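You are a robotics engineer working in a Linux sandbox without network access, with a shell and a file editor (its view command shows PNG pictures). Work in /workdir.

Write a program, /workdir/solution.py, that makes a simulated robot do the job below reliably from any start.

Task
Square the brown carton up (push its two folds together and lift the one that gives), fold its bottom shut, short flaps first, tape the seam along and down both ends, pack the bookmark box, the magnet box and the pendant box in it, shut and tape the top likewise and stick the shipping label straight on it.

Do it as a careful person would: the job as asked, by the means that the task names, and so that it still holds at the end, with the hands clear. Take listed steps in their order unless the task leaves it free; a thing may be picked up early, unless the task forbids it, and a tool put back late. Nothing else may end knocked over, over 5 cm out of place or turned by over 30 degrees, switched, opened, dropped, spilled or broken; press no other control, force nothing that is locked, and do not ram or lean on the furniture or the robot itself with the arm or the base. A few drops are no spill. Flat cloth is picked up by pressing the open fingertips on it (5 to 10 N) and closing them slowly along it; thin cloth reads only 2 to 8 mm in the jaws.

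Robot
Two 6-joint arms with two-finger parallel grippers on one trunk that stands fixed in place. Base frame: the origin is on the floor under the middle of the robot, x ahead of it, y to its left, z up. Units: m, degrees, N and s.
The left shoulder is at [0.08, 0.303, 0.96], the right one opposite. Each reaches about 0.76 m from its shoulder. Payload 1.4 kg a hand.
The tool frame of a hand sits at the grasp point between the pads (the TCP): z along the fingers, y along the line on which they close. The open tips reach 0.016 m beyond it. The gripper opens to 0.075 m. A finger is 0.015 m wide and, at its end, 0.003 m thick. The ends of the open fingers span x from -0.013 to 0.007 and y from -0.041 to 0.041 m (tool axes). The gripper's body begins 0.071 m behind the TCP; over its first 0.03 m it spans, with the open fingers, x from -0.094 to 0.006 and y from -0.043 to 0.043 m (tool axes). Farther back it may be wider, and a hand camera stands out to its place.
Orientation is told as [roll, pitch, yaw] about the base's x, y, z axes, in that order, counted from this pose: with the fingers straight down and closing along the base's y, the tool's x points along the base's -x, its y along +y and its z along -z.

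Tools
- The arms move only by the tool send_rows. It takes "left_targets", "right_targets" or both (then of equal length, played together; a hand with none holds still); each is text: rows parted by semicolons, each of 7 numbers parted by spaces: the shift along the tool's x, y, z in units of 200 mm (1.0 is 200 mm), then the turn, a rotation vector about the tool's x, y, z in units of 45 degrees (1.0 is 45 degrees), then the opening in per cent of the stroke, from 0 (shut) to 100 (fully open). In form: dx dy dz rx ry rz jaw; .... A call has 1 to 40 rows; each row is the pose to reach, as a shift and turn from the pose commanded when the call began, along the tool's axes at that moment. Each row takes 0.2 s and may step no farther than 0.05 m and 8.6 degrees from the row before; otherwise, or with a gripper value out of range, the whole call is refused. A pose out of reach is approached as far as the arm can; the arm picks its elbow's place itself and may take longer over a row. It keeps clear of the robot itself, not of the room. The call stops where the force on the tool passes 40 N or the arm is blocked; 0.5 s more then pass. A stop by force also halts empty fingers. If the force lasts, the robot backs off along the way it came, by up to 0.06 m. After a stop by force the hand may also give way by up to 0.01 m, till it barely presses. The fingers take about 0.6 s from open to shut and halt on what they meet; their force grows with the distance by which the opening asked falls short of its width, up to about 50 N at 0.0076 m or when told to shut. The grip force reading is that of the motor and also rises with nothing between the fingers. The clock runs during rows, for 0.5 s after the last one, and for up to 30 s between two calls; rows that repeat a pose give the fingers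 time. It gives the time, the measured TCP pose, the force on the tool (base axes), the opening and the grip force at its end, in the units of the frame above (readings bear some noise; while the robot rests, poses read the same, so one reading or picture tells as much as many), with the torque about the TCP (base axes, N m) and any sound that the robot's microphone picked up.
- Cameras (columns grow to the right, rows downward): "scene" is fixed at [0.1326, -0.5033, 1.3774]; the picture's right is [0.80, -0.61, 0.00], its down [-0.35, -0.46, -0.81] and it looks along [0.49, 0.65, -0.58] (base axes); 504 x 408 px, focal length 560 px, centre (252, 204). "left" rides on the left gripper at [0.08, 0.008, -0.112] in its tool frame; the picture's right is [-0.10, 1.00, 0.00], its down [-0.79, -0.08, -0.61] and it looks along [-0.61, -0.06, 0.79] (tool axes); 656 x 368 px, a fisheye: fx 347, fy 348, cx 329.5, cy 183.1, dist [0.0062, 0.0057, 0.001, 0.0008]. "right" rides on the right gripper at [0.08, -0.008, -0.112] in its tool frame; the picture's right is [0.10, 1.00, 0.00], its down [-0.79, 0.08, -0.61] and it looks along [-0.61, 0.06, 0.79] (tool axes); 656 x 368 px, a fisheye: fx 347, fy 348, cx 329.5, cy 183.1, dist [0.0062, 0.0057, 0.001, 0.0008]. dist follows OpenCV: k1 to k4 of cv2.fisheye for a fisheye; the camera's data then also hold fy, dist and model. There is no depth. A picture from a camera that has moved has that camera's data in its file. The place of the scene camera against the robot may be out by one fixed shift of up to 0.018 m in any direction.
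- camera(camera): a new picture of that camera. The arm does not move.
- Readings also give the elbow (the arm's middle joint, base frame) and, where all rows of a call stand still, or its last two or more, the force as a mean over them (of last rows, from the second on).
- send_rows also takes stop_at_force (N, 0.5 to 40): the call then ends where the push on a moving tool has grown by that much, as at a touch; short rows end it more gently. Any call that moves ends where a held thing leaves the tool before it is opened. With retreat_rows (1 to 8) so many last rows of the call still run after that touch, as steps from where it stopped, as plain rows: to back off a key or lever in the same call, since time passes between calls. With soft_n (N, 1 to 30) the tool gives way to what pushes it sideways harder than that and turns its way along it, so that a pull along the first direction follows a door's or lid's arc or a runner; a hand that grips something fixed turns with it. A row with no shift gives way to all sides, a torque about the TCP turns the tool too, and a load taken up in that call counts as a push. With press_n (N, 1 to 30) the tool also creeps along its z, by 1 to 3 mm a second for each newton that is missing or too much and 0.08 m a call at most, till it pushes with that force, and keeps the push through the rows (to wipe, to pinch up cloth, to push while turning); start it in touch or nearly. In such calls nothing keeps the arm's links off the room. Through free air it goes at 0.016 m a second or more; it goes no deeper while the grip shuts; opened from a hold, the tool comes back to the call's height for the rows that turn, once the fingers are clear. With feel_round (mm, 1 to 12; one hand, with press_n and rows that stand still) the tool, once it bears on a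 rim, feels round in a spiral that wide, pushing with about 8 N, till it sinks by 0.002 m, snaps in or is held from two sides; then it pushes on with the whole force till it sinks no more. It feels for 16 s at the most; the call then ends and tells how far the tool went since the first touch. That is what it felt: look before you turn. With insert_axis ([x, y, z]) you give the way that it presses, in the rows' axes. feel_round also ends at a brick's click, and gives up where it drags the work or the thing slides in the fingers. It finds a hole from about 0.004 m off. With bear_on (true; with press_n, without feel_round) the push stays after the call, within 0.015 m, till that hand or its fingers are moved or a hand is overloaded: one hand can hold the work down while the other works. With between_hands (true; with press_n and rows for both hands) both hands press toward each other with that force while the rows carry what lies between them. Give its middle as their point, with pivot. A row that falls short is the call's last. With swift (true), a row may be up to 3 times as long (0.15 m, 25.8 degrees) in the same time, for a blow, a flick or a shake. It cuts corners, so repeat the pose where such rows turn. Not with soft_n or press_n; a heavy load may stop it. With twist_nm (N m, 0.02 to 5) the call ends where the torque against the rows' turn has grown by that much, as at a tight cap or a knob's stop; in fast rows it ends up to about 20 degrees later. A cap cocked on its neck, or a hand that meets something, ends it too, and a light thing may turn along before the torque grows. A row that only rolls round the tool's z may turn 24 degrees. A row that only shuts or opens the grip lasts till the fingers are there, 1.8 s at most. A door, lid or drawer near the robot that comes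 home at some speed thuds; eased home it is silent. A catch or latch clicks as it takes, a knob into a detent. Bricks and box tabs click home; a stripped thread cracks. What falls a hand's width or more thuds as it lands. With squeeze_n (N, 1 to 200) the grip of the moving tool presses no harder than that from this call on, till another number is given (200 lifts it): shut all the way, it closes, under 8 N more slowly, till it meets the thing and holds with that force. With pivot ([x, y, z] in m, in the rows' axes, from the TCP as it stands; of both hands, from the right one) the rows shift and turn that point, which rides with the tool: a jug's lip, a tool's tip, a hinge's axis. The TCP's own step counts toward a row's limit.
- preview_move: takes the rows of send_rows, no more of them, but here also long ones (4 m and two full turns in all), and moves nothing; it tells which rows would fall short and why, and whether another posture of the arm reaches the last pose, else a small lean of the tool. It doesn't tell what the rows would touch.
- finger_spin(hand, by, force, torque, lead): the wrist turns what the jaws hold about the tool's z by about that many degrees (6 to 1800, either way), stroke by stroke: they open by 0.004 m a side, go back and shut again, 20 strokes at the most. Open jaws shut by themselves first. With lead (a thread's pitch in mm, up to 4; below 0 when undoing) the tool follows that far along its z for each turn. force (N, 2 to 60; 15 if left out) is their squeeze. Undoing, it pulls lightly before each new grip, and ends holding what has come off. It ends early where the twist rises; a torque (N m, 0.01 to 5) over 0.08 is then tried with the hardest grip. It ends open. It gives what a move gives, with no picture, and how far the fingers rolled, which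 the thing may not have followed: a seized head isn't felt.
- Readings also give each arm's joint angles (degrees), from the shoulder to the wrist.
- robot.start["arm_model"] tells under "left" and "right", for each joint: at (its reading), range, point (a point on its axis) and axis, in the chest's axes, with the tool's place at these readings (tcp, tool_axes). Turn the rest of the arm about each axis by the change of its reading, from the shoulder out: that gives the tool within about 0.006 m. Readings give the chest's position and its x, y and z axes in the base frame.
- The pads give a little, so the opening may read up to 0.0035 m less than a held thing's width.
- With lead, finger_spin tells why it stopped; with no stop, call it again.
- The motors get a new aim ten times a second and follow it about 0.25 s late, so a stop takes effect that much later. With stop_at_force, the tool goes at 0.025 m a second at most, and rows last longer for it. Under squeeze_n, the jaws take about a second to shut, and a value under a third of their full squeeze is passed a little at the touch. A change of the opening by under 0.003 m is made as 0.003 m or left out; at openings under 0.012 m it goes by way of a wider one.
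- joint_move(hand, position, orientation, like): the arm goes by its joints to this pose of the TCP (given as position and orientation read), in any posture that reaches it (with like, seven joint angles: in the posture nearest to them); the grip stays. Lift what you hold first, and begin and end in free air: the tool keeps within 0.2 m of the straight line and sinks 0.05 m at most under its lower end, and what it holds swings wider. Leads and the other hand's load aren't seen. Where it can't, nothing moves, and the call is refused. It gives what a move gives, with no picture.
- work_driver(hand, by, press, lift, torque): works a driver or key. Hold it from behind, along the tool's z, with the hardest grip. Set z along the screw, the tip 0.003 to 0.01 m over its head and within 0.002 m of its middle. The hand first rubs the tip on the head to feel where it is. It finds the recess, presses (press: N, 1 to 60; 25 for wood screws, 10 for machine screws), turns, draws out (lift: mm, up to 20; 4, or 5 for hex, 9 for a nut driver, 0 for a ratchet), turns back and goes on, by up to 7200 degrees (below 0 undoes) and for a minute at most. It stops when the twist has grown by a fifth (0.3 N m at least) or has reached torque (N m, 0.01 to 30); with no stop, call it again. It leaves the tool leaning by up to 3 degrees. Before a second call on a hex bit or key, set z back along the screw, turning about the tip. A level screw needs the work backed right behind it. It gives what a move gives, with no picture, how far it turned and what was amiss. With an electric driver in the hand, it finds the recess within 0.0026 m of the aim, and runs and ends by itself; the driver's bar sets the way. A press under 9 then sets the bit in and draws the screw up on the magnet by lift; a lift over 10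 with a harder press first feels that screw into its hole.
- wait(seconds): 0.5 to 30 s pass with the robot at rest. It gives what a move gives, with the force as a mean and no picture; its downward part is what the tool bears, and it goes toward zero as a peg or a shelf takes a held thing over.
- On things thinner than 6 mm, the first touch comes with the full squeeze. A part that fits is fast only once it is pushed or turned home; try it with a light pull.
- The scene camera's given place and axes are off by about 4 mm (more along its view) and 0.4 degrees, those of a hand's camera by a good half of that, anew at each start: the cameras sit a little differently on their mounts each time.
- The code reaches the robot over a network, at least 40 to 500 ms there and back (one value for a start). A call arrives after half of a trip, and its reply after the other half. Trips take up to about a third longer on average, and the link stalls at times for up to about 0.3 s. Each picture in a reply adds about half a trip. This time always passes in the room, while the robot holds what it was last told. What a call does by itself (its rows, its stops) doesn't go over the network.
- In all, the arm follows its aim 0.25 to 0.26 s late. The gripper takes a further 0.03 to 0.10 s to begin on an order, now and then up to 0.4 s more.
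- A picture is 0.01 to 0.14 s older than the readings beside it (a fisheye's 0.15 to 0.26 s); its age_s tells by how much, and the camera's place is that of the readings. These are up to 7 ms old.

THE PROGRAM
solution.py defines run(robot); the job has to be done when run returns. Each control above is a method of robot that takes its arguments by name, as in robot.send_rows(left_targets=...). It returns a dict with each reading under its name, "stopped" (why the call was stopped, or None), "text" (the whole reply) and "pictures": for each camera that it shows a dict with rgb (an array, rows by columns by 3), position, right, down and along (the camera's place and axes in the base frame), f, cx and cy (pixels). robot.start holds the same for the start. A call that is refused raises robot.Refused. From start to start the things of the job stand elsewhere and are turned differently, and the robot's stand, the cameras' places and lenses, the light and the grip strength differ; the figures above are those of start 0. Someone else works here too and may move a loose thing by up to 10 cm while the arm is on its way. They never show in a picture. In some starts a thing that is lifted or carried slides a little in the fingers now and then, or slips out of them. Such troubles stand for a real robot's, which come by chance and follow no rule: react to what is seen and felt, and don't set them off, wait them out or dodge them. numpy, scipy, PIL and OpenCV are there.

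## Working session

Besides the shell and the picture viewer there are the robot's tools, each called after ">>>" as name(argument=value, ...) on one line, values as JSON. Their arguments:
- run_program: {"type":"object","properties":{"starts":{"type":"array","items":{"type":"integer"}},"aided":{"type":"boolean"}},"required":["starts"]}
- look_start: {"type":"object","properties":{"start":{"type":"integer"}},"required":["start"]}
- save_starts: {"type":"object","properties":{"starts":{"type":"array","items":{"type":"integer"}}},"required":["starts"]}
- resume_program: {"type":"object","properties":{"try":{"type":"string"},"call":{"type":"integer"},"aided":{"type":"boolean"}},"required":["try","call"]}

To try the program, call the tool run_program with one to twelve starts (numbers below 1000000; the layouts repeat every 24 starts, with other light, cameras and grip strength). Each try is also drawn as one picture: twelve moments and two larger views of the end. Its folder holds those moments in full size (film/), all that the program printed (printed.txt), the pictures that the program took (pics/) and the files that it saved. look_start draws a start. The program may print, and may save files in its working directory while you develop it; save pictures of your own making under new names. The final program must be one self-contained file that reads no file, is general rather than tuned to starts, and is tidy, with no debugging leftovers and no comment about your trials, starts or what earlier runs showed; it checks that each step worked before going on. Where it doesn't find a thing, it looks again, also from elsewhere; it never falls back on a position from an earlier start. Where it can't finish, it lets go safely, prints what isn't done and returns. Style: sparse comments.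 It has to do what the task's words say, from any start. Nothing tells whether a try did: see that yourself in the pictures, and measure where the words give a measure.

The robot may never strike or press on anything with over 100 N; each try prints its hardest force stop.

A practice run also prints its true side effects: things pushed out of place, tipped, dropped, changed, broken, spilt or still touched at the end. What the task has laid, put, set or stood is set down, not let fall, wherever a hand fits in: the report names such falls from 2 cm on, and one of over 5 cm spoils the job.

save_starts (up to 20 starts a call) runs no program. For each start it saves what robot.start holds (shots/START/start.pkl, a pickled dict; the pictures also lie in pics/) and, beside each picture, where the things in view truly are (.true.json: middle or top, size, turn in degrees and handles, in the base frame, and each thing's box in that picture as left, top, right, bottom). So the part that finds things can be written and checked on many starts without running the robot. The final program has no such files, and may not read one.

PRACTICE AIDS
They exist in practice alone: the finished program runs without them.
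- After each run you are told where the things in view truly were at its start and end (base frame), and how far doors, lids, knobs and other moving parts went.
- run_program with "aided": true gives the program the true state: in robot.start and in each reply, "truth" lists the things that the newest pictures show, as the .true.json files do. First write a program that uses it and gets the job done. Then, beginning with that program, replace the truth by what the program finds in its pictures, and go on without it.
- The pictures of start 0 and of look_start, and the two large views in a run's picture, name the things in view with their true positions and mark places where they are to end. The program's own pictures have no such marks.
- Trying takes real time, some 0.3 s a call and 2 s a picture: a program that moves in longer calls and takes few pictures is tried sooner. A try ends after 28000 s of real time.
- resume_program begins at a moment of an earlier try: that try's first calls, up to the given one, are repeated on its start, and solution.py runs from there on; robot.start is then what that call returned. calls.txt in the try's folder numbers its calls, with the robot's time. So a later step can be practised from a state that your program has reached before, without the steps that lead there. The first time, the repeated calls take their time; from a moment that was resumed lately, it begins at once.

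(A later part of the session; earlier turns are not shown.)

>>> run_program(starts=[121,122,123,124,125,126,127,128,129,130,131,132], aided=false)

```text
start 121: the program ran to its end; ended at 1110 s after 505 calls; force stops 0; side effects: bookmark box was let fall 4 cm into its place; picture: runs/123_start121/film.png
truly, at the start (base frame, m): brown carton middle [0.359, -0.075, 0.742], turned -83.0 degrees; bookmark box middle [0.398, 0.344, 0.751], turned 74.0 degrees; brown carton inside top [0.315, -0.081, 0.818], turned -83.0 degrees; magnet box middle [0.403, 0.149, 0.755], turned -177.0 degrees; pendant box middle [0.579, -0.071, 0.757], turned 59.0 degrees; shipping label middle [0.54, 0.128, 0.815], turned -110.0 degrees; brown carton left bottom flap middle [0.27, -0.051, 0.748], turned to 0.0 degrees (shut 90.0, open 0.0); brown carton left wall middle [0.354, -0.04, 0.748], turned to 2.0 degrees (shut 90.0, open 0.0); brown carton front bottom flap middle [0.271, -0.087, 0.742], turned to 0.0 degrees (shut 90.0, open 0.0); brown carton back wall middle [0.378, -0.224, 0.751], turned to 178.0 degrees (shut 90.0, open 0.0); brown carton back bottom flap middle [0.29, -0.235, 0.751], turned to 0.0 degrees (shut 90.0, open 0.0); brown carton left top flap middle [0.439, -0.03, 0.748], turned to 0.0 degrees (shut 90.0, open 0.0); brown carton front top flap middle [0.447, -0.064, 0.742], turned to 0.0 degrees (shut 90.0, open 0.0); brown carton right bottom flap middle [0.298, -0.27, 0.744], turned to -0.0 degrees (shut 90.0, open 0.0); brown carton right wall middle [0.383, -0.259, 0.744], turned to 2.0 degrees (shut 90.0, open 0.0); brown carton back top flap middle [0.466, -0.212, 0.751], turned to 0.0 degrees (shut 90.0, open 0.0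)
truly, at the end (base frame, m): brown carton middle [0.505, -0.135, 0.792], turned -88.0 degrees; shipping label middle [0.402, -0.145, 0.845], turned -176.0 degrees; brown carton right top flap middle [0.431, -0.213, 0.838], turned to 91.7 degrees (shut 90.0, open 0.0); brown carton back top flap middle [0.39, -0.142, 0.843], turned to 90.4 degrees (shut 90.0, open 0.0); brown carton right wall middle [0.433, -0.251, 0.792], turned to 89.0 degrees (shut 90.0, open 0.0); brown carton front top flap middle [0.467, -0.136, 0.843], turned to 90.0 degrees (shut 90.0, open 0.0); brown carton back wall middle [0.352, -0.143, 0.792], turned to 91.0 degrees (shut 90.0, open 0.0); brown carton left top flap middle [0.426, -0.065, 0.837], turned to 92.9 degrees (shut 90.0, open 0.0); red tape gun middle [0.44, -0.443, 0.769], turned -8.0 degrees; brown carton left wall middle [0.424, -0.027, 0.792], turned to 89.0 degrees (shut 90.0, open 0.0); label feeder middle [0.564, 0.119, 0.777], turned -110.0 degrees
truly, parts that move: brown carton left bottom flap turns from 90 (shut) to 0 (open) degrees: 0 at the start, 0 to 155.8 on the way, 89.7 at the end; brown carton left wall turns from 90 (shut) to 0 (open) degrees: 2 at the start, 2 to 135 on the way, 89 at the end; brown carton front bottom flap turns from 90 (shut) to 0 (open) degrees: 0 at the start, 0 to 90.6 on the way, 90 at the end; brown carton back wall turns from 90 (shut) to 0 (open) degrees: 178 at the start, 45 to 178 on the way, 91 at the end; brown carton back bottom flap turns from 90 (shut) to 0 (open) degrees: 0 at the start, 0 to 90.4 on the way, 90 at the end; brown carton left top flap turns from 90 (shut) to 0 (open) degrees: 0 at the start, -1.3 to 152.9 on the way, 92.9 at the end; brown carton front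 top flap turns from 90 (shut) to 0 (open) degrees: 0 at the start, -0.1 to 90.1 on the way, 90 at the end; brown carton right bottom flap turns from 90 (shut) to 0 (open) degrees: -0 at the start, -0 to 150.9 on the way, 89.7 at the end

start 122: the program ran to its end; ended at 1111 s after 520 calls; force stops 0; side effects: none; picture: runs/123_start122/film.png
truly, at the start (base frame, m): brown carton middle [0.387, -0.099, 0.742], turned -88.0 degrees; bookmark box middle [0.514, 0.237, 0.751], turned 109.0 degrees; brown carton inside top [0.343, -0.101, 0.818], turned -88.0 degrees; magnet box middle [0.372, 0.143, 0.755], turned 20.0 degrees; pendant box middle [0.52, 0.079, 0.757], turned 164.0 degrees; shipping label middle [0.649, 0.107, 0.815], turned -101.0 degrees; brown carton front bottom flap middle [0.299, -0.103, 0.742], turned to 0.0 degrees (shut 90.0, open 0.0); brown carton left bottom flap middle [0.301, -0.067, 0.748], turned to 0.0 degrees (shut 90.0, open 0.0); brown carton left wall middle [0.386, -0.064, 0.748], turned to 2.0 degrees (shut 90.0, open 0.0); brown carton back bottom flap middle [0.305, -0.252, 0.751], turned to 0.0 degrees (shut 90.0, open 0.0); brown carton back wall middle [0.394, -0.249, 0.751], turned to 178.0 degrees (shut 90.0, open 0.0); brown carton right bottom flap middle [0.31, -0.287, 0.744], turned to -0.0 degrees (shut 90.0, open 0.0); brown carton right wall middle [0.395, -0.284, 0.744], turned to 2.0 degrees (shut 90.0, open 0.0); brown carton left top flap middle [0.471, -0.06, 0.748], turned to 0.0 degrees (shut 90.0, open 0.0); brown carton front top flap middle [0.476, -0.095, 0.742], turned to 0.0 degrees (shut 90.0, open 0.0); brown carton back top flap middle [0.482, -0.245, 0.751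], turned to 0.0 degrees (shut 90.0, open 0.0)
truly, at the end (base frame, m): brown carton middle [0.517, -0.11, 0.792], turned -89.0 degrees; shipping label middle [0.418, -0.116, 0.845], turned -177.0 degrees; brown carton right top flap middle [0.44, -0.188, 0.839], turned to 90.0 degrees (shut 90.0, open 0.0); brown carton back top flap middle [0.401, -0.118, 0.843], turned to 90.3 degrees (shut 90.0, open 0.0); brown carton right wall middle [0.442, -0.226, 0.792], turned to 87.6 degrees (shut 90.0, open 0.0); brown carton front top flap middle [0.479, -0.111, 0.843], turned to 90.2 degrees (shut 90.0, open 0.0); brown carton back wall middle [0.363, -0.118, 0.792], turned to 92.4 degrees (shut 90.0, open 0.0); brown carton left top flap middle [0.44, -0.041, 0.837], turned to 93.3 degrees (shut 90.0, open 0.0); brown carton left wall middle [0.438, -0.002, 0.792], turned to 87.6 degrees (shut 90.0, open 0.0); red tape gun middle [0.525, -0.456, 0.769], turned -4.0 degrees; label feeder middle [0.675, 0.102, 0.777], turned -101.0 degrees
truly, parts that move: brown carton front bottom flap turns from 90 (shut) to 0 (open) degrees: 0 at the start, 0 to 90.4 on the way, 90.3 at the end; brown carton left bottom flap turns from 90 (shut) to 0 (open) degrees: 0 at the start, 0 to 152 on the way, 89.7 at the end; brown carton left wall turns from 90 (shut) to 0 (open) degrees: 2 at the start, 2 to 135 on the way, 87.6 at the end; brown carton back bottom flap turns from 90 (shut) to 0 (open) degrees: 0 at the start, 0 to 90.3 on the way, 90 at the end; brown carton back wall turns from 90 (shut) to 0 (open) degrees: 178 at the start, 45 to 178 on the way, 92.4 at the end; brown carton right bottom flap turns from 90 (shut) to 0 (open) degrees: -0 at the start, -0 to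 145.4 on the way, 89.7 at the end; brown carton right wall turns from 90 (shut) to 0 (open) degrees: 2 at the start, 2 to 92.5 on the way, 87.6 at the end; brown carton left top flap turns from 90 (shut) to 0 (open) degrees: 0 at the start, -0.1 to 153.5 on the way, 93.3 at the end

start 123: the program ran to its end; ended at 1219 s after 547 calls; force stops 0; side effects: none; picture: runs/123_start123/film.png
truly, at the start (base frame, m): brown carton middle [0.396, -0.034, 0.742], turned -89.0 degrees; bookmark box middle [0.454, 0.222, 0.751], turned 93.0 degrees; brown carton inside top [0.352, -0.035, 0.818], turned -89.0 degrees; magnet box middle [0.348, 0.168, 0.755], turned 49.0 degrees; pendant box middle [0.577, -0.185, 0.757], turned 68.0 degrees; shipping label middle [0.563, 0.077, 0.815], turned -55.0 degrees; brown carton back bottom flap middle [0.311, -0.186, 0.751], turned to 0.0 degrees (shut 90.0, open 0.0); brown carton back wall middle [0.4, -0.184, 0.751], turned to 178.0 degrees (shut 90.0, open 0.0); brown carton right bottom flap middle [0.316, -0.221, 0.744], turned to -0.0 degrees (shut 90.0, open 0.0); brown carton right wall middle [0.401, -0.219, 0.744], turned to 2.0 degrees (shut 90.0, open 0.0); brown carton back top flap middle [0.489, -0.182, 0.751], turned to 0.0 degrees (shut 90.0, open 0.0); brown carton right top flap middle [0.486, -0.217, 0.744], turned to -0.0 degrees (shut 90.0, open 0.0); brown carton front bottom flap middle [0.308, -0.036, 0.742], turned to 0.0 degrees (shut 90.0, open 0.0); brown carton left bottom flap middle [0.311, -0.001, 0.748], turned to 0.0 degrees (shut 90.0, open 0.0); brown carton left wall middle [0.396, 0.001, 0.748], turned to 2.0 degrees (shut 90.0, open 0.0); brown carton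 front top flap middle [0.485, -0.032, 0.742], turned to 0.0 degrees (shut 90.0, open 0.0)
truly, at the end (base frame, m): brown carton middle [0.506, -0.224, 0.792], turned -82.0 degrees; shipping label middle [0.403, -0.244, 0.845], turned -171.0 degrees; brown carton back top flap middle [0.393, -0.247, 0.843], turned to 90.3 degrees (shut 90.0, open 0.0); brown carton right top flap middle [0.44, -0.311, 0.839], turned to 90.0 degrees (shut 90.0, open 0.0); brown carton front top flap middle [0.468, -0.229, 0.843], turned to 90.2 degrees (shut 90.0, open 0.0); brown carton left top flap middle [0.421, -0.165, 0.837], turned to 92.8 degrees (shut 90.0, open 0.0); brown carton back wall middle [0.355, -0.253, 0.792], turned to 92.6 degrees (shut 90.0, open 0.0); brown carton right wall middle [0.447, -0.349, 0.792], turned to 87.4 degrees (shut 90.0, open 0.0); brown carton left wall middle [0.414, -0.128, 0.792], turned to 87.4 degrees (shut 90.0, open 0.0); label feeder middle [0.584, 0.092, 0.777], turned -55.0 degrees
truly, parts that move: brown carton back bottom flap turns from 90 (shut) to 0 (open) degrees: 0 at the start, 0 to 90.3 on the way, 90 at the end; brown carton back wall turns from 90 (shut) to 0 (open) degrees: 178 at the start, 45 to 178 on the way, 92.6 at the end; brown carton right bottom flap turns from 90 (shut) to 0 (open) degrees: -0 at the start, -0 to 149.7 on the way, 89.8 at the end; brown carton right wall turns from 90 (shut) to 0 (open) degrees: 2 at the start, 2 to 135 on the way, 87.4 at the end; brown carton back top flap turns from 90 (shut) to 0 (open) degrees: 0 at the start, -0.7 to 90.3 on the way, 90.3 at the end; brown carton right top flap turns from 90 (shut) to 0 (open) degrees: -0 at the start, -0 to 147.2 on the way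, 90 at the end; brown carton front bottom flap turns from 90 (shut) to 0 (open) degrees: 0 at the start, 0 to 90.4 on the way, 90 at the end; brown carton left bottom flap turns from 90 (shut) to 0 (open) degrees: 0 at the start, 0 to 155.9 on the way, 89.7 at the end

start 124: the program ran to its end; ended at 1159 s after 525 calls; force stops 0; side effects: none; picture: runs/123_start124/film.png
truly, at the start (base frame, m): bookmark box middle [0.491, 0.227, 0.751], turned 0.0 degrees; brown carton inside top [0.464, -0.071, 0.818], turned -113.0 degrees; magnet box middle [0.386, 0.135, 0.755], turned -134.0 degrees; pendant box middle [0.547, 0.106, 0.757], turned 30.0 degrees; shipping label middle [0.649, 0.19, 0.815], turned -75.0 degrees; brown carton back bottom flap middle [0.366, -0.193, 0.751], turned to 0.0 degrees (shut 90.0, open 0.0); brown carton right bottom flap middle [0.356, -0.227, 0.744], turned to -0.0 degrees (shut 90.0, open 0.0); brown carton front bottom flap middle [0.424, -0.054, 0.742], turned to 0.0 degrees (shut 90.0, open 0.0); brown carton back wall middle [0.448, -0.227, 0.751], turned to 178.0 degrees (shut 90.0, open 0.0); brown carton left bottom flap middle [0.441, -0.024, 0.748], turned to 0.0 degrees (shut 90.0, open 0.0); brown carton right wall middle [0.434, -0.26, 0.744], turned to 2.0 degrees (shut 90.0, open 0.0); brown carton left wall middle [0.519, -0.056, 0.748], turned to 2.0 degrees (shut 90.0, open 0.0); brown carton back top flap middle [0.53, -0.261, 0.751], turned to 0.0 degrees (shut 90.0, open 0.0); brown carton right top flap middle [0.513, -0.292, 0.744], turned to -0.0 degrees (shut 90.0, open 0.0); brown carton front top flap middle [0.587, -0.123, 0.742], turned to 0.0 degrees (shut 90.0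, open 0.0); brown carton left top flap middle [0.597, -0.089, 0.748], turned to 0.0 degrees (shut 90.0, open 0.0)
truly, at the end (base frame, m): brown carton middle [0.529, -0.12, 0.792], turned -89.0 degrees; shipping label middle [0.429, -0.133, 0.845], turned -177.0 degrees; brown carton right top flap middle [0.454, -0.197, 0.839], turned to 90.0 degrees (shut 90.0, open 0.0); brown carton back top flap middle [0.414, -0.125, 0.843], turned to 90.3 degrees (shut 90.0, open 0.0); brown carton right wall middle [0.455, -0.235, 0.792], turned to 89.3 degrees (shut 90.0, open 0.0); brown carton front top flap middle [0.491, -0.121, 0.843], turned to 90.2 degrees (shut 90.0, open 0.0); brown carton back wall middle [0.376, -0.126, 0.792], turned to 90.7 degrees (shut 90.0, open 0.0); brown carton left top flap middle [0.451, -0.049, 0.839], turned to 90.3 degrees (shut 90.0, open 0.0); brown carton left wall middle [0.45, -0.011, 0.792], turned to 89.3 degrees (shut 90.0, open 0.0); red tape gun middle [0.593, -0.396, 0.769], turned 18.0 degrees; label feeder middle [0.674, 0.197, 0.777], turned -75.0 degrees
truly, parts that move: brown carton back bottom flap turns from 90 (shut) to 0 (open) degrees: 0 at the start, 0 to 90.4 on the way, 90 at the end; brown carton right bottom flap turns from 90 (shut) to 0 (open) degrees: -0 at the start, -0 to 150.4 on the way, 89.7 at the end; brown carton front bottom flap turns from 90 (shut) to 0 (open) degrees: 0 at the start, 0 to 90.4 on the way, 90 at the end; brown carton back wall turns from 90 (shut) to 0 (open) degrees: 178 at the start, 45 to 178 on the way, 90.7 at the end; brown carton left bottom flap turns from 90 (shut) to 0 (open) degrees: 0 at the start, 0 to 151.1 on the way, 89.7 at the end; brown carton right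 wall turns from 90 (shut) to 0 (open) degrees: 2 at the start, 2 to 92.5 on the way, 89.3 at the end; brown carton left wall turns from 90 (shut) to 0 (open) degrees: 2 at the start, 2 to 135 on the way, 89.3 at the end; brown carton back top flap turns from 90 (shut) to 0 (open) degrees: 0 at the start, -0.7 to 90.3 on the way, 90.3 at the end

start 125: the program ran to its end; ended at 1231 s after 560 calls; force stops 0; side effects: none; picture: runs/123_start125/film.png
truly, at the start (base frame, m): bookmark box middle [0.465, 0.306, 0.751], turned -47.0 degrees; brown carton inside top [0.474, 0.053, 0.818], turned -123.0 degrees; magnet box middle [0.335, 0.264, 0.755], turned 115.0 degrees; pendant box middle [0.671, 0.118, 0.757], turned 124.0 degrees; shipping label middle [0.643, 0.242, 0.815], turned -87.0 degrees; brown carton back bottom flap middle [0.355, -0.048, 0.751], turned to 0.0 degrees (shut 90.0, open 0.0); brown carton right bottom flap middle [0.339, -0.08, 0.744], turned to -0.0 degrees (shut 90.0, open 0.0); brown carton back wall middle [0.429, -0.097, 0.751], turned to 178.0 degrees (shut 90.0, open 0.0); brown carton right wall middle [0.41, -0.127, 0.744], turned to 2.0 degrees (shut 90.0, open 0.0); brown carton front bottom flap middle [0.437, 0.077, 0.742], turned to 0.0 degrees (shut 90.0, open 0.0); brown carton left bottom flap middle [0.46, 0.104, 0.748], turned to 0.0 degrees (shut 90.0, open 0.0); brown carton back top flap middle [0.503, -0.146, 0.751], turned to 0.0 degrees (shut 90.0, open 0.0); brown carton right top flap middle [0.481, -0.173, 0.744], turned to -0.0 degrees (shut 90.0, open 0.0); brown carton left wall middle [0.531, 0.057, 0.748], turned to 2.0 degrees (shut 90.0, open 0.0); brown carton front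 top flap middle [0.586, -0.021, 0.742], turned to 0.0 degrees (shut 90.0, open 0.0); brown carton left top flap middle [0.602, 0.011, 0.748], turned to 0.0 degrees (shut 90.0, open 0.0)
truly, at the end (base frame, m): brown carton middle [0.509, -0.122, 0.792], turned -91.0 degrees; shipping label middle [0.403, -0.125, 0.845], turned -179.0 degrees; brown carton right top flap middle [0.429, -0.198, 0.839], turned to 90.0 degrees (shut 90.0, open 0.0); brown carton back top flap middle [0.393, -0.127, 0.843], turned to 90.3 degrees (shut 90.0, open 0.0); brown carton right wall middle [0.43, -0.236, 0.792], turned to 87.5 degrees (shut 90.0, open 0.0); brown carton front top flap middle [0.471, -0.122, 0.843], turned to 90.2 degrees (shut 90.0, open 0.0); brown carton back wall middle [0.355, -0.126, 0.792], turned to 92.5 degrees (shut 90.0, open 0.0); brown carton left top flap middle [0.434, -0.051, 0.837], turned to 93.3 degrees (shut 90.0, open 0.0); brown carton left wall middle [0.433, -0.012, 0.792], turned to 87.5 degrees (shut 90.0, open 0.0); red tape gun middle [0.572, -0.383, 0.769], turned -1.0 degrees; label feeder middle [0.668, 0.243, 0.777], turned -87.0 degrees
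truly, parts that move: brown carton back bottom flap turns from 90 (shut) to 0 (open) degrees: 0 at the start, 0 to 90.3 on the way, 90 at the end; brown carton right bottom flap turns from 90 (shut) to 0 (open) degrees: -0 at the start, -0 to 147.9 on the way, 89.7 at the end; brown carton back wall turns from 90 (shut) to 0 (open) degrees: 178 at the start, 45 to 178 on the way, 92.5 at the end; brown carton right wall turns from 90 (shut) to 0 (open) degrees: 2 at the start, 2 to 92.5 on the way, 87.5 at the end; brown carton front bottom flap turns from 90 (shut) to 0 (open) degrees: 0 at the start, 0 to 90.4 on the way, 90 at the end; brown carton left bottom flap turns from 90 (shut) to 0 (open) degrees: 0 at the start, 0 to 152.1 on the way, 89.7 at the end; brown carton back top flap turns from 90 (shut) to 0 (open) degrees: 0 at the start, -0.4 to 90.3 on the way, 90.3 at the end; brown carton right top flap turns from 90 (shut) to 0 (open) degrees: -0 at the start, -0 to 146.7 on the way, 90 at the end

start 126: the program ran to its end; ended at 1066 s after 516 calls; force stops 0; side effects: none; picture: runs/123_start126/film.png
truly, at the start (base frame, m): brown carton middle [0.463, -0.002, 0.742], turned -78.0 degrees; bookmark box middle [0.568, 0.234, 0.751], turned -91.0 degrees; brown carton inside top [0.419, -0.012, 0.818], turned -78.0 degrees; magnet box middle [0.447, 0.265, 0.755], turned 39.0 degrees; pendant box middle [0.676, -0.068, 0.757], turned 87.0 degrees; shipping label middle [0.728, 0.212, 0.815], turned -67.0 degrees; brown carton left bottom flap middle [0.372, 0.014, 0.748], turned to 0.0 degrees (shut 90.0, open 0.0); brown carton left wall middle [0.455, 0.032, 0.748], turned to 2.0 degrees (shut 90.0, open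 0.0); brown carton front bottom flap middle [0.376, -0.021, 0.742], turned to 0.0 degrees (shut 90.0, open 0.0); brown carton back bottom flap middle [0.408, -0.167, 0.751], turned to 0.0 degrees (shut 90.0, open 0.0); brown carton left top flap middle [0.538, 0.05, 0.748], turned to 0.0 degrees (shut 90.0, open 0.0); brown carton right bottom flap middle [0.419, -0.201, 0.744], turned to -0.0 degrees (shut 90.0, open 0.0); brown carton front top flap middle [0.549, 0.017, 0.742], turned to 0.0 degrees (shut 90.0, open 0.0); brown carton back wall middle [0.494, -0.149, 0.751], turned to 178.0 degrees (shut 90.0, open 0.0); brown carton right wall middle [0.502, -0.183, 0.744], turned to 2.0 degrees (shut 90.0, open 0.0); brown carton back top flap middle [0.581, -0.13, 0.751], turned to 0.0 degrees (shut 90.0, open 0.0)
truly, at the end (base frame, m): brown carton middle [0.547, -0.16, 0.792], turned -93.0 degrees; shipping label middle [0.444, -0.167, 0.845], turned 177.0 degrees; brown carton right top flap middle [0.464, -0.232, 0.839], turned to 90.0 degrees (shut 90.0, open 0.0); brown carton back top flap middle [0.431, -0.159, 0.843], turned to 90.2 degrees (shut 90.0, open 0.0); brown carton right wall middle [0.464, -0.27, 0.792], turned to 87.8 degrees (shut 90.0, open 0.0); brown carton front top flap middle [0.508, -0.158, 0.843], turned to 90.3 degrees (shut 90.0, open 0.0); brown carton back wall middle [0.393, -0.157, 0.792], turned to 92.2 degrees (shut 90.0, open 0.0); brown carton left top flap middle [0.475, -0.085, 0.836], turned to 94.8 degrees (shut 90.0, open 0.0); brown carton left wall middle [0.476, -0.047, 0.792], turned to 87.8 degrees (shut 90.0, open 0.0); red tape gun middle [0.58, -0.462, 0.769], turned 4.0 degrees
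truly, parts that move: brown carton left bottom flap turns from 90 (shut) to 0 (open) degrees: 0 at the start, 0 to 152.4 on the way, 89.7 at the end; brown carton left wall turns from 90 (shut) to 0 (open) degrees: 2 at the start, 2 to 135 on the way, 87.8 at the end; brown carton front bottom flap turns from 90 (shut) to 0 (open) degrees: 0 at the start, 0 to 90.4 on the way, 90 at the end; brown carton back bottom flap turns from 90 (shut) to 0 (open) degrees: 0 at the start, 0 to 90.3 on the way, 90 at the end; brown carton left top flap turns from 90 (shut) to 0 (open) degrees: 0 at the start, 0 to 155.8 on the way, 94.8 at the end; brown carton right bottom flap turns from 90 (shut) to 0 (open) degrees: -0 at the start, -0 to 149.8 on the way, 89.7 at the end; brown carton front top flap turns from 90 (shut) to 0 (open) degrees: 0 at the start, 0 to 90.4 on the way, 90.3 at the end; brown carton back wall turns from 90 (shut) to 0 (open) degrees: 178 at the start, 45 to 178 on the way, 92.2 at the end

start 127: the program ran to its end; ended at 1142 s after 535 calls; force stops 0; side effects: none; picture: runs/123_start127/film.png
truly, at the start (base frame, m): brown carton middle [0.463, -0.038, 0.742], turned -65.0 degrees; bookmark box middle [0.497, 0.217, 0.751], turned -86.0 degrees; brown carton inside top [0.423, -0.056, 0.818], turned -65.0 degrees; magnet box middle [0.415, 0.173, 0.755], turned -87.0 degrees; pendant box middle [0.624, 0.085, 0.757], turned -85.0 degrees; shipping label middle [0.593, 0.274, 0.815], turned -87.0 degrees; brown carton left bottom flap middle [0.371, -0.041, 0.748], turned to 0.0 degrees (shut 90.0, open 0.0); brown carton front bottom flap middle [0.383, -0.075, 0.742], turned to 0.0 degrees (shut 90.0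, open 0.0); brown carton back bottom flap middle [0.445, -0.211, 0.751], turned to 0.0 degrees (shut 90.0, open 0.0); brown carton left wall middle [0.449, -0.006, 0.748], turned to 2.0 degrees (shut 90.0, open 0.0); brown carton right bottom flap middle [0.463, -0.241, 0.744], turned to -0.0 degrees (shut 90.0, open 0.0); brown carton back wall middle [0.526, -0.174, 0.751], turned to 178.0 degrees (shut 90.0, open 0.0); brown carton left top flap middle [0.526, 0.03, 0.748], turned to 0.0 degrees (shut 90.0, open 0.0); brown carton front top flap middle [0.544, -0.001, 0.742], turned to 0.0 degrees (shut 90.0, open 0.0); brown carton back top flap middle [0.607, -0.137, 0.751], turned to 0.0 degrees (shut 90.0, open 0.0); label feeder middle [0.619, 0.275, 0.777], turned -87.0 degrees
truly, at the end (base frame, m): brown carton middle [0.539, -0.124, 0.792], turned -92.0 degrees; shipping label middle [0.431, -0.126, 0.845], turned 179.0 degrees; brown carton right top flap middle [0.458, -0.199, 0.839], turned to 90.0 degrees (shut 90.0, open 0.0); brown carton back top flap middle [0.423, -0.127, 0.843], turned to 90.3 degrees (shut 90.0, open 0.0); brown carton right wall middle [0.459, -0.237, 0.792], turned to 87.5 degrees (shut 90.0, open 0.0); brown carton front top flap middle [0.5, -0.123, 0.843], turned to 89.9 degrees (shut 90.0, open 0.0); brown carton back wall middle [0.385, -0.126, 0.792], turned to 92.5 degrees (shut 90.0, open 0.0); brown carton left top flap middle [0.465, -0.051, 0.836], turned to 94.8 degrees (shut 90.0, open 0.0); label feeder middle [0.619, 0.275, 0.777], turned -87.0 degrees; brown carton left wall middle [0.465, -0.013, 0.792], turned to 87.5 degrees (shut 90.0, open 0.0); red tape gun middle [0.584, -0.429, 0.769], turned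 15.0 degrees
truly, parts that move: brown carton left bottom flap turns from 90 (shut) to 0 (open) degrees: 0 at the start, 0 to 156.8 on the way, 89.7 at the end; brown carton front bottom flap turns from 90 (shut) to 0 (open) degrees: 0 at the start, 0 to 90.4 on the way, 90 at the end; brown carton back bottom flap turns from 90 (shut) to 0 (open) degrees: 0 at the start, 0 to 90.3 on the way, 90 at the end; brown carton left wall turns from 90 (shut) to 0 (open) degrees: 2 at the start, 2 to 135 on the way, 87.5 at the end; brown carton right bottom flap turns from 90 (shut) to 0 (open) degrees: -0 at the start, -0 to 148.7 on the way, 89.7 at the end; brown carton back wall turns from 90 (shut) to 0 (open) degrees: 178 at the start, 45 to 178 on the way, 92.5 at the end; brown carton left top flap turns from 90 (shut) to 0 (open) degrees: 0 at the start, 0 to 155.8 on the way, 94.8 at the end; brown carton front top flap turns from 90 (shut) to 0 (open) degrees: 0 at the start, -0.6 to 90 on the way, 89.9 at the end

start 128: the program ran to its end; ended at 1492 s after 606 calls; force stops 0; side effects: none; picture: runs/123_start128/film.png
truly, at the start (base frame, m): brown carton middle [0.376, -0.109, 0.742], turned -71.0 degrees; bookmark box middle [0.515, 0.172, 0.751], turned -111.0 degrees; brown carton inside top [0.333, -0.123, 0.818], turned -71.0 degrees; magnet box middle [0.349, 0.135, 0.755], turned 18.0 degrees; pendant box middle [0.585, -0.11, 0.757], turned -163.0 degrees; shipping label middle [0.641, 0.085, 0.815], turned -63.0 degrees; brown carton front bottom flap middle [0.292, -0.138, 0.742], turned to 0.0 degrees (shut 90.0, open 0.0); brown carton left bottom flap middle [0.284, -0.103, 0.748], turned to 0.0 degrees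 (shut 90.0, open 0.0); brown carton left wall middle [0.364, -0.075, 0.748], turned to 2.0 degrees (shut 90.0, open 0.0); brown carton back wall middle [0.425, -0.25, 0.751], turned to 178.0 degrees (shut 90.0, open 0.0); brown carton back bottom flap middle [0.341, -0.279, 0.751], turned to 0.0 degrees (shut 90.0, open 0.0); brown carton right bottom flap middle [0.356, -0.311, 0.744], turned to -0.0 degrees (shut 90.0, open 0.0); brown carton front top flap middle [0.46, -0.079, 0.742], turned to 0.0 degrees (shut 90.0, open 0.0); brown carton left top flap middle [0.444, -0.048, 0.748], turned to 0.0 degrees (shut 90.0, open 0.0); brown carton back top flap middle [0.509, -0.221, 0.751], turned to 0.0 degrees (shut 90.0, open 0.0); label feeder middle [0.664, 0.097, 0.777], turned -63.0 degrees
truly, at the end (base frame, m): brown carton middle [0.506, -0.147, 0.792], turned -91.0 degrees; bookmark box middle [0.515, 0.172, 0.751], turned -111.0 degrees; magnet box middle [0.349, 0.135, 0.755], turned 18.0 degrees; pendant box middle [0.374, -0.473, 0.757], turned 88.0 degrees; shipping label middle [0.641, 0.085, 0.815], turned -63.0 degrees; brown carton right top flap middle [0.427, -0.26, 0.877], turned to -0.0 degrees (shut 90.0, open 0.0); brown carton back top flap middle [0.353, -0.15, 0.881], turned to 0.8 degrees (shut 90.0, open 0.0); brown carton right wall middle [0.427, -0.26, 0.792], turned to 87.5 degrees (shut 90.0, open 0.0); brown carton front top flap middle [0.505, -0.147, 0.881], turned to 1.0 degrees (shut 90.0, open 0.0); brown carton back wall middle [0.352, -0.15, 0.792], turned to 92.5 degrees (shut 90.0, open 0.0); brown carton right bottom flap middle [0.426, -0.222, 0.746], turned to 90.0 degrees (shut 90.0, open 0.0); brown carton left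 top flap middle [0.431, -0.036, 0.877], turned to -0.0 degrees (shut 90.0, open 0.0); brown carton front bottom flap middle [0.468, -0.146, 0.742], turned to 90.3 degrees (shut 90.0, open 0.0); brown carton left wall middle [0.431, -0.036, 0.792], turned to 87.5 degrees (shut 90.0, open 0.0); red tape gun middle [0.489, -0.52, 0.769], turned 50.0 degrees; brown carton left bottom flap middle [0.432, -0.075, 0.746], turned to 90.0 degrees (shut 90.0, open 0.0)
truly, parts that move: brown carton front bottom flap turns from 90 (shut) to 0 (open) degrees: 0 at the start, -0.2 to 90.3 on the way, 90.3 at the end; brown carton left bottom flap turns from 90 (shut) to 0 (open) degrees: 0 at the start, 0 to 152.9 on the way, 90 at the end; brown carton left wall turns from 90 (shut) to 0 (open) degrees: 2 at the start, 2 to 135 on the way, 87.5 at the end; brown carton back wall turns from 90 (shut) to 0 (open) degrees: 178 at the start, 45 to 178 on the way, 92.5 at the end; brown carton back bottom flap turns from 90 (shut) to 0 (open) degrees: 0 at the start, -0.1 to 90.3 on the way, 90.2 at the end; brown carton right bottom flap turns from 90 (shut) to 0 (open) degrees: -0 at the start, -0 to 140.4 on the way, 90 at the end; brown carton front top flap turns from 90 (shut) to 0 (open) degrees: 0 at the start, 0 to 1.4 on the way, 1 at the end; brown carton left top flap turns from 90 (shut) to 0 (open) degrees: 0 at the start, 0 to 0 on the way, -0 at the end
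Stopped: the bookmark box cannot be taken. Not done: packing the bookmark box, packing the magnet box, packing the pendant box, shutting its top, taping its top, putting the tape gun back, sticking the label on, taking the hands away.

start 129: the program ran to its end; ended at 1164 s after 506 calls; force stops 0; side effects: none; picture: runs/123_start129/film.png
truly, at the start (base frame, m): bookmark box middle [0.528, 0.163, 0.751], turned 90.0 degrees; brown carton inside top [0.487, -0.165, 0.818], turned -94.0 degrees; magnet box middle [0.43, 0.071, 0.755], turned -69.0 degrees; pendant box middle [0.714, -0.157, 0.757], turned -85.0 degrees; shipping label middle [0.685, 0.11, 0.815], turned -90.0 degrees; brown carton front bottom flap middle [0.443, -0.162, 0.742], turned to 0.0 degrees (shut 90.0, open 0.0); brown carton left bottom flap middle [0.449, -0.127, 0.748], turned to 0.0 degrees (shut 90.0, open 0.0); brown carton back bottom flap middle [0.433, -0.312, 0.751], turned to 0.0 degrees (shut 90.0, open 0.0); brown carton right bottom flap middle [0.435, -0.347, 0.744], turned to -0.0 degrees (shut 90.0, open 0.0); brown carton left wall middle [0.534, -0.133, 0.748], turned to 2.0 degrees (shut 90.0, open 0.0); brown carton back wall middle [0.522, -0.317, 0.751], turned to 178.0 degrees (shut 90.0, open 0.0); brown carton right wall middle [0.519, -0.353, 0.744], turned to 2.0 degrees (shut 90.0, open 0.0); brown carton left top flap middle [0.619, -0.138, 0.748], turned to 0.0 degrees (shut 90.0, open 0.0); brown carton front top flap middle [0.62, -0.174, 0.742], turned to 0.0 degrees (shut 90.0, open 0.0); brown carton back top flap middle [0.61, -0.323, 0.751], turned to 0.0 degrees (shut 90.0, open 0.0); brown carton right top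 flap middle [0.604, -0.358, 0.744], turned to -0.0 degrees (shut 90.0, open 0.0)
truly, at the end (base frame, m): brown carton middle [0.587, -0.138, 0.792], turned -88.0 degrees; shipping label middle [0.486, -0.146, 0.845], turned -175.0 degrees; brown carton right top flap middle [0.513, -0.215, 0.839], turned to 90.8 degrees (shut 90.0, open 0.0); brown carton back top flap middle [0.471, -0.143, 0.843], turned to 90.4 degrees (shut 90.0, open 0.0); brown carton right wall middle [0.514, -0.253, 0.792], turned to 89.6 degrees (shut 90.0, open 0.0); brown carton back wall middle [0.433, -0.145, 0.792], turned to 90.4 degrees (shut 90.0, open 0.0); brown carton front top flap middle [0.549, -0.14, 0.843], turned to 90.2 degrees (shut 90.0, open 0.0); brown carton left top flap middle [0.508, -0.068, 0.836], turned to 95.0 degrees (shut 90.0, open 0.0); brown carton left wall middle [0.506, -0.03, 0.792], turned to 89.6 degrees (shut 90.0, open 0.0); red tape gun middle [0.586, -0.513, 0.769], turned 3.0 degrees
truly, parts that move: brown carton front bottom flap turns from 90 (shut) to 0 (open) degrees: 0 at the start, 0 to 90.6 on the way, 90 at the end; brown carton left bottom flap turns from 90 (shut) to 0 (open) degrees: 0 at the start, 0 to 156.1 on the way, 89.7 at the end; brown carton back bottom flap turns from 90 (shut) to 0 (open) degrees: 0 at the start, 0 to 90.5 on the way, 90 at the end; brown carton right bottom flap turns from 90 (shut) to 0 (open) degrees: -0 at the start, -0 to 151.1 on the way, 89.7 at the end; brown carton left wall turns from 90 (shut) to 0 (open) degrees: 2 at the start, 2 to 135 on the way, 89.6 at the end; brown carton back wall turns from 90 (shut) to 0 (open) degrees: 178 at the start, 45 to 178 on the way, 90.4 at the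 end; brown carton right wall turns from 90 (shut) to 0 (open) degrees: 2 at the start, 2 to 135 on the way, 89.6 at the end; brown carton left top flap turns from 90 (shut) to 0 (open) degrees: 0 at the start, 0 to 156.2 on the way, 95 at the end

start 130: the program ran to its end; ended at 1213 s after 516 calls; force stops 0; side effects: none; picture: runs/123_start130/film.png
truly, at the start (base frame, m): brown carton middle [0.495, -0.102, 0.742], turned -81.0 degrees; bookmark box middle [0.375, 0.253, 0.751], turned 161.0 degrees; brown carton inside top [0.451, -0.109, 0.818], turned -81.0 degrees; magnet box middle [0.38, 0.098, 0.755], turned -7.0 degrees; pendant box middle [0.673, -0.086, 0.757], turned -177.0 degrees; shipping label middle [0.54, 0.227, 0.815], turned -113.0 degrees; brown carton left bottom flap middle [0.405, -0.081, 0.748], turned to 0.0 degrees (shut 90.0, open 0.0); brown carton front bottom flap middle [0.407, -0.116, 0.742], turned to 0.0 degrees (shut 90.0, open 0.0); brown carton left wall middle [0.489, -0.067, 0.748], turned to 2.0 degrees (shut 90.0, open 0.0); brown carton back bottom flap middle [0.432, -0.264, 0.751], turned to 0.0 degrees (shut 90.0, open 0.0); brown carton right bottom flap middle [0.442, -0.298, 0.744], turned to -0.0 degrees (shut 90.0, open 0.0); brown carton back wall middle [0.52, -0.25, 0.751], turned to 178.0 degrees (shut 90.0, open 0.0); label feeder middle [0.564, 0.217, 0.777], turned -113.0 degrees; brown carton left top flap middle [0.573, -0.053, 0.748], turned to 0.0 degrees (shut 90.0, open 0.0); brown carton front top flap middle [0.583, -0.087, 0.742], turned to 0.0 degrees (shut 90.0, open 0.0); brown carton back top flap middle [0.607, -0.235, 0.751], turned to 0.0 degrees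 (shut 90.0, open 0.0)
truly, at the end (base frame, m): brown carton middle [0.496, -0.136, 0.792], turned -92.0 degrees; shipping label middle [0.389, -0.145, 0.845], turned 179.0 degrees; brown carton right top flap middle [0.415, -0.21, 0.839], turned to 90.0 degrees (shut 90.0, open 0.0); brown carton back top flap middle [0.38, -0.138, 0.843], turned to 90.3 degrees (shut 90.0, open 0.0); brown carton right wall middle [0.415, -0.248, 0.792], turned to 87.7 degrees (shut 90.0, open 0.0); brown carton front top flap middle [0.458, -0.135, 0.843], turned to 90.2 degrees (shut 90.0, open 0.0); brown carton back wall middle [0.342, -0.137, 0.792], turned to 92.3 degrees (shut 90.0, open 0.0); brown carton left top flap middle [0.423, -0.063, 0.835], turned to 95.6 degrees (shut 90.0, open 0.0); label feeder middle [0.564, 0.218, 0.777], turned -113.0 degrees; red tape gun middle [0.51, -0.422, 0.769], turned -7.0 degrees; brown carton left wall middle [0.423, -0.025, 0.792], turned to 87.7 degrees (shut 90.0, open 0.0)
truly, parts that move: brown carton left bottom flap turns from 90 (shut) to 0 (open) degrees: 0 at the start, 0 to 155.5 on the way, 89.7 at the end; brown carton front bottom flap turns from 90 (shut) to 0 (open) degrees: 0 at the start, 0 to 90.4 on the way, 90 at the end; brown carton left wall turns from 90 (shut) to 0 (open) degrees: 2 at the start, 2 to 134.3 on the way, 87.7 at the end; brown carton back bottom flap turns from 90 (shut) to 0 (open) degrees: 0 at the start, 0 to 90.3 on the way, 90 at the end; brown carton right bottom flap turns from 90 (shut) to 0 (open) degrees: -0 at the start, -0 to 150 on the way, 89.7 at the end; brown carton back wall turns from 90 (shut) to 0 (open) degrees: 178 at the start, 45.7 to 178 on the way, 92.3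 at the end; brown carton left top flap turns from 90 (shut) to 0 (open) degrees: 0 at the start, 0 to 157 on the way, 95.6 at the end; brown carton front top flap turns from 90 (shut) to 0 (open) degrees: 0 at the start, -0.2 to 90.3 on the way, 90.2 at the end

start 131: the program ran to its end; ended at 1075 s after 610 calls; force stops 0; side effects: none; picture: runs/123_start131/film.png
truly, at the start (base frame, m): brown carton middle [0.435, -0.055, 0.742], turned -90.0 degrees; bookmark box middle [0.45, 0.175, 0.751], turned -93.0 degrees; brown carton inside top [0.39, -0.055, 0.818], turned -90.0 degrees; magnet box middle [0.344, 0.24, 0.755], turned 9.0 degrees; pendant box middle [0.613, -0.103, 0.757], turned 92.0 degrees; shipping label middle [0.585, 0.16, 0.815], turned -90.0 degrees; brown carton front bottom flap middle [0.346, -0.055, 0.742], turned to 0.0 degrees (shut 90.0, open 0.0); brown carton left bottom flap middle [0.35, -0.02, 0.748], turned to 0.0 degrees (shut 90.0, open 0.0); brown carton back bottom flap middle [0.346, -0.205, 0.751], turned to 0.0 degrees (shut 90.0, open 0.0); brown carton left wall middle [0.435, -0.02, 0.748], turned to 2.0 degrees (shut 90.0, open 0.0); brown carton back wall middle [0.435, -0.205, 0.751], turned to 178.0 degrees (shut 90.0, open 0.0); brown carton front top flap middle [0.524, -0.055, 0.742], turned to 0.0 degrees (shut 90.0, open 0.0); brown carton left top flap middle [0.52, -0.02, 0.748], turned to 0.0 degrees (shut 90.0, open 0.0); brown carton back top flap middle [0.524, -0.205, 0.751], turned to 0.0 degrees (shut 90.0, open 0.0); label feeder middle [0.611, 0.16, 0.777], turned -90.0 degrees; red tape gun middle [0.484, -0.466, 0.769], turned 2.0 degrees
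truly, at the end (base frame, m): brown carton middle [0.523, -0.125, 0.792], turned -91.0 degrees; bookmark box middle [0.494, -0.131, 0.759], turned -93.0 degrees; brown carton inside top [0.446, -0.124, 0.748], turned -91.0 degrees; magnet box middle [0.427, -0.122, 0.763], turned 89.0 degrees; pendant box middle [0.653, -0.086, 0.757], turned 64.0 degrees; shipping label middle [0.585, 0.16, 0.815], turned -90.0 degrees; brown carton right top flap middle [0.445, -0.239, 0.877], turned to 0.0 degrees (shut 90.0, open 0.0); brown carton back top flap middle [0.37, -0.129, 0.881], turned to 1.1 degrees (shut 90.0, open 0.0); brown carton right wall middle [0.445, -0.239, 0.792], turned to 87.8 degrees (shut 90.0, open 0.0); brown carton front top flap middle [0.523, -0.125, 0.881], turned to -0.2 degrees (shut 90.0, open 0.0); brown carton back wall middle [0.369, -0.129, 0.792], turned to 92.2 degrees (shut 90.0, open 0.0); brown carton right bottom flap middle [0.444, -0.201, 0.746], turned to 90.1 degrees (shut 90.0, open 0.0); brown carton left top flap middle [0.447, -0.015, 0.877], turned to -0.0 degrees (shut 90.0, open 0.0); brown carton back bottom flap middle [0.407, -0.129, 0.742], turned to 90.3 degrees (shut 90.0, open 0.0); red tape gun middle [0.49, -0.462, 0.769], turned 40.0 degrees; brown carton front bottom flap middle [0.484, -0.125, 0.742], turned to 90.4 degrees (shut 90.0, open 0.0)
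truly, parts that move: brown carton front bottom flap turns from 90 (shut) to 0 (open) degrees: 0 at the start, 0 to 90.5 on the way, 90.4 at the end; brown carton left bottom flap turns from 90 (shut) to 0 (open) degrees: 0 at the start, 0 to 159.7 on the way, 90.1 at the end; brown carton back bottom flap turns from 90 (shut) to 0 (open) degrees: 0 at the start, 0 to 90.4 on the way, 90.3 at the end; brown carton left wall turns from 90 (shut) to 0 (open) degrees: 2 at the start, 2 to 135 on the way, 87.8 at the end; brown carton back wall turns from 90 (shut) to 0 (open) degrees: 178 at the start, 45 to 178 on the way, 92.2 at the end; brown carton front top flap turns from 90 (shut) to 0 (open) degrees: 0 at the start, -0.2 to 0.3 on the way, -0.2 at the end; brown carton left top flap turns from 90 (shut) to 0 (open) degrees: 0 at the start, 0 to 0 on the way, -0 at the end; brown carton back top flap turns from 90 (shut) to 0 (open) degrees: 0 at the start, 0 to 1.5 on the way, 1.1 at the end
Stopped: the pendant box cannot be taken. Not done: packing the pendant box, shutting its top, taping its top, putting the tape gun back, sticking the label on, taking the hands away.

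start 132: the program ran to its end; ended at 1131 s after 505 calls; force stops 0; side effects: none; picture: runs/123_start132/film.png
truly, at the start (base frame, m): brown carton middle [0.435, -0.005, 0.742], turned -90.0 degrees; bookmark box middle [0.373, 0.164, 0.751], turned -6.0 degrees; brown carton inside top [0.39, -0.005, 0.818], turned -90.0 degrees; magnet box middle [0.326, 0.285, 0.755], turned 40.0 degrees; pendant box middle [0.451, 0.324, 0.757], turned -140.0 degrees; shipping label middle [0.585, 0.21, 0.815], turned -90.0 degrees; brown carton front bottom flap middle [0.346, -0.005, 0.742], turned to 0.0 degrees (shut 90.0, open 0.0); brown carton left bottom flap middle [0.35, 0.03, 0.748], turned to 0.0 degrees (shut 90.0, open 0.0); brown carton back bottom flap middle [0.346, -0.155, 0.751], turned to 0.0 degrees (shut 90.0, open 0.0); brown carton left wall middle [0.435, 0.03, 0.748], turned to 2.0 degrees (shut 90.0, open 0.0); brown carton right bottom flap middle [0.35, -0.19, 0.744], turned to -0.0 degrees (shut 90.0, open 0.0); brown carton back wall middle [0.435, -0.155, 0.751], turned to 178.0 degrees (shut 90.0, open 0.0); brown carton right wall middle [0.435, -0.19, 0.744], turned to 2.0 degrees (shut 90.0, open 0.0); brown carton left top flap middle [0.52, 0.03, 0.748], turned to 0.0 degrees (shut 90.0, open 0.0); brown carton front top flap middle [0.524, -0.005, 0.742], turned to 0.0 degrees (shut 90.0, open 0.0); brown carton back top flap middle [0.524, -0.155, 0.751], turned to 0.0 degrees (shut 90.0, open 0.0)
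truly, at the end (base frame, m): brown carton middle [0.514, -0.12, 0.792], turned -90.0 degrees; shipping label middle [0.41, -0.124, 0.845], turned -179.0 degrees; brown carton right top flap middle [0.436, -0.196, 0.839], turned to 90.0 degrees (shut 90.0, open 0.0); brown carton back top flap middle [0.399, -0.125, 0.843], turned to 90.3 degrees (shut 90.0, open 0.0); brown carton right wall middle [0.437, -0.234, 0.792], turned to 87.9 degrees (shut 90.0, open 0.0); brown carton front top flap middle [0.476, -0.12, 0.843], turned to 90.2 degrees (shut 90.0, open 0.0); brown carton back wall middle [0.361, -0.125, 0.792], turned to 92.1 degrees (shut 90.0, open 0.0); brown carton left top flap middle [0.439, -0.048, 0.835], turned to 95.9 degrees (shut 90.0, open 0.0); red tape gun middle [0.485, -0.417, 0.769], turned 2.0 degrees; label feeder middle [0.611, 0.21, 0.777], turned -90.0 degrees; brown carton left wall middle [0.437, -0.01, 0.792], turned to 87.9 degrees (shut 90.0, open 0.0)
truly, parts that move: brown carton front bottom flap turns from 90 (shut) to 0 (open) degrees: 0 at the start, 0 to 90.5 on the way, 90 at the end; brown carton left bottom flap turns from 90 (shut) to 0 (open) degrees: 0 at the start, 0 to 156.4 on the way, 89.7 at the end; brown carton back bottom flap turns from 90 (shut) to 0 (open) degrees: 0 at the start, 0 to 90.4 on the way, 90 at the end; brown carton left wall turns from 90 (shut) to 0 (open) degrees: 2 at the start, 2 to 135 on the way, 87.9 at the end; brown carton right bottom flap turns from 90 (shut) to 0 (open) degrees: -0 at the start, -0 to 146.7 on the way, 89.7 at the end; brown carton back wall turns from 90 (shut) to 0 (open) degrees: 178 at the start, 45 to 178 on the way, 92.1 at the end; brown carton right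 wall turns from 90 (shut) to 0 (open) degrees: 2 at the start, 2 to 92.5 on the way, 87.9 at the end; brown carton left top flap turns from 90 (shut) to 0 (open) degrees: 0 at the start, 0 to 157.6 on the way, 95.9 at the end
```

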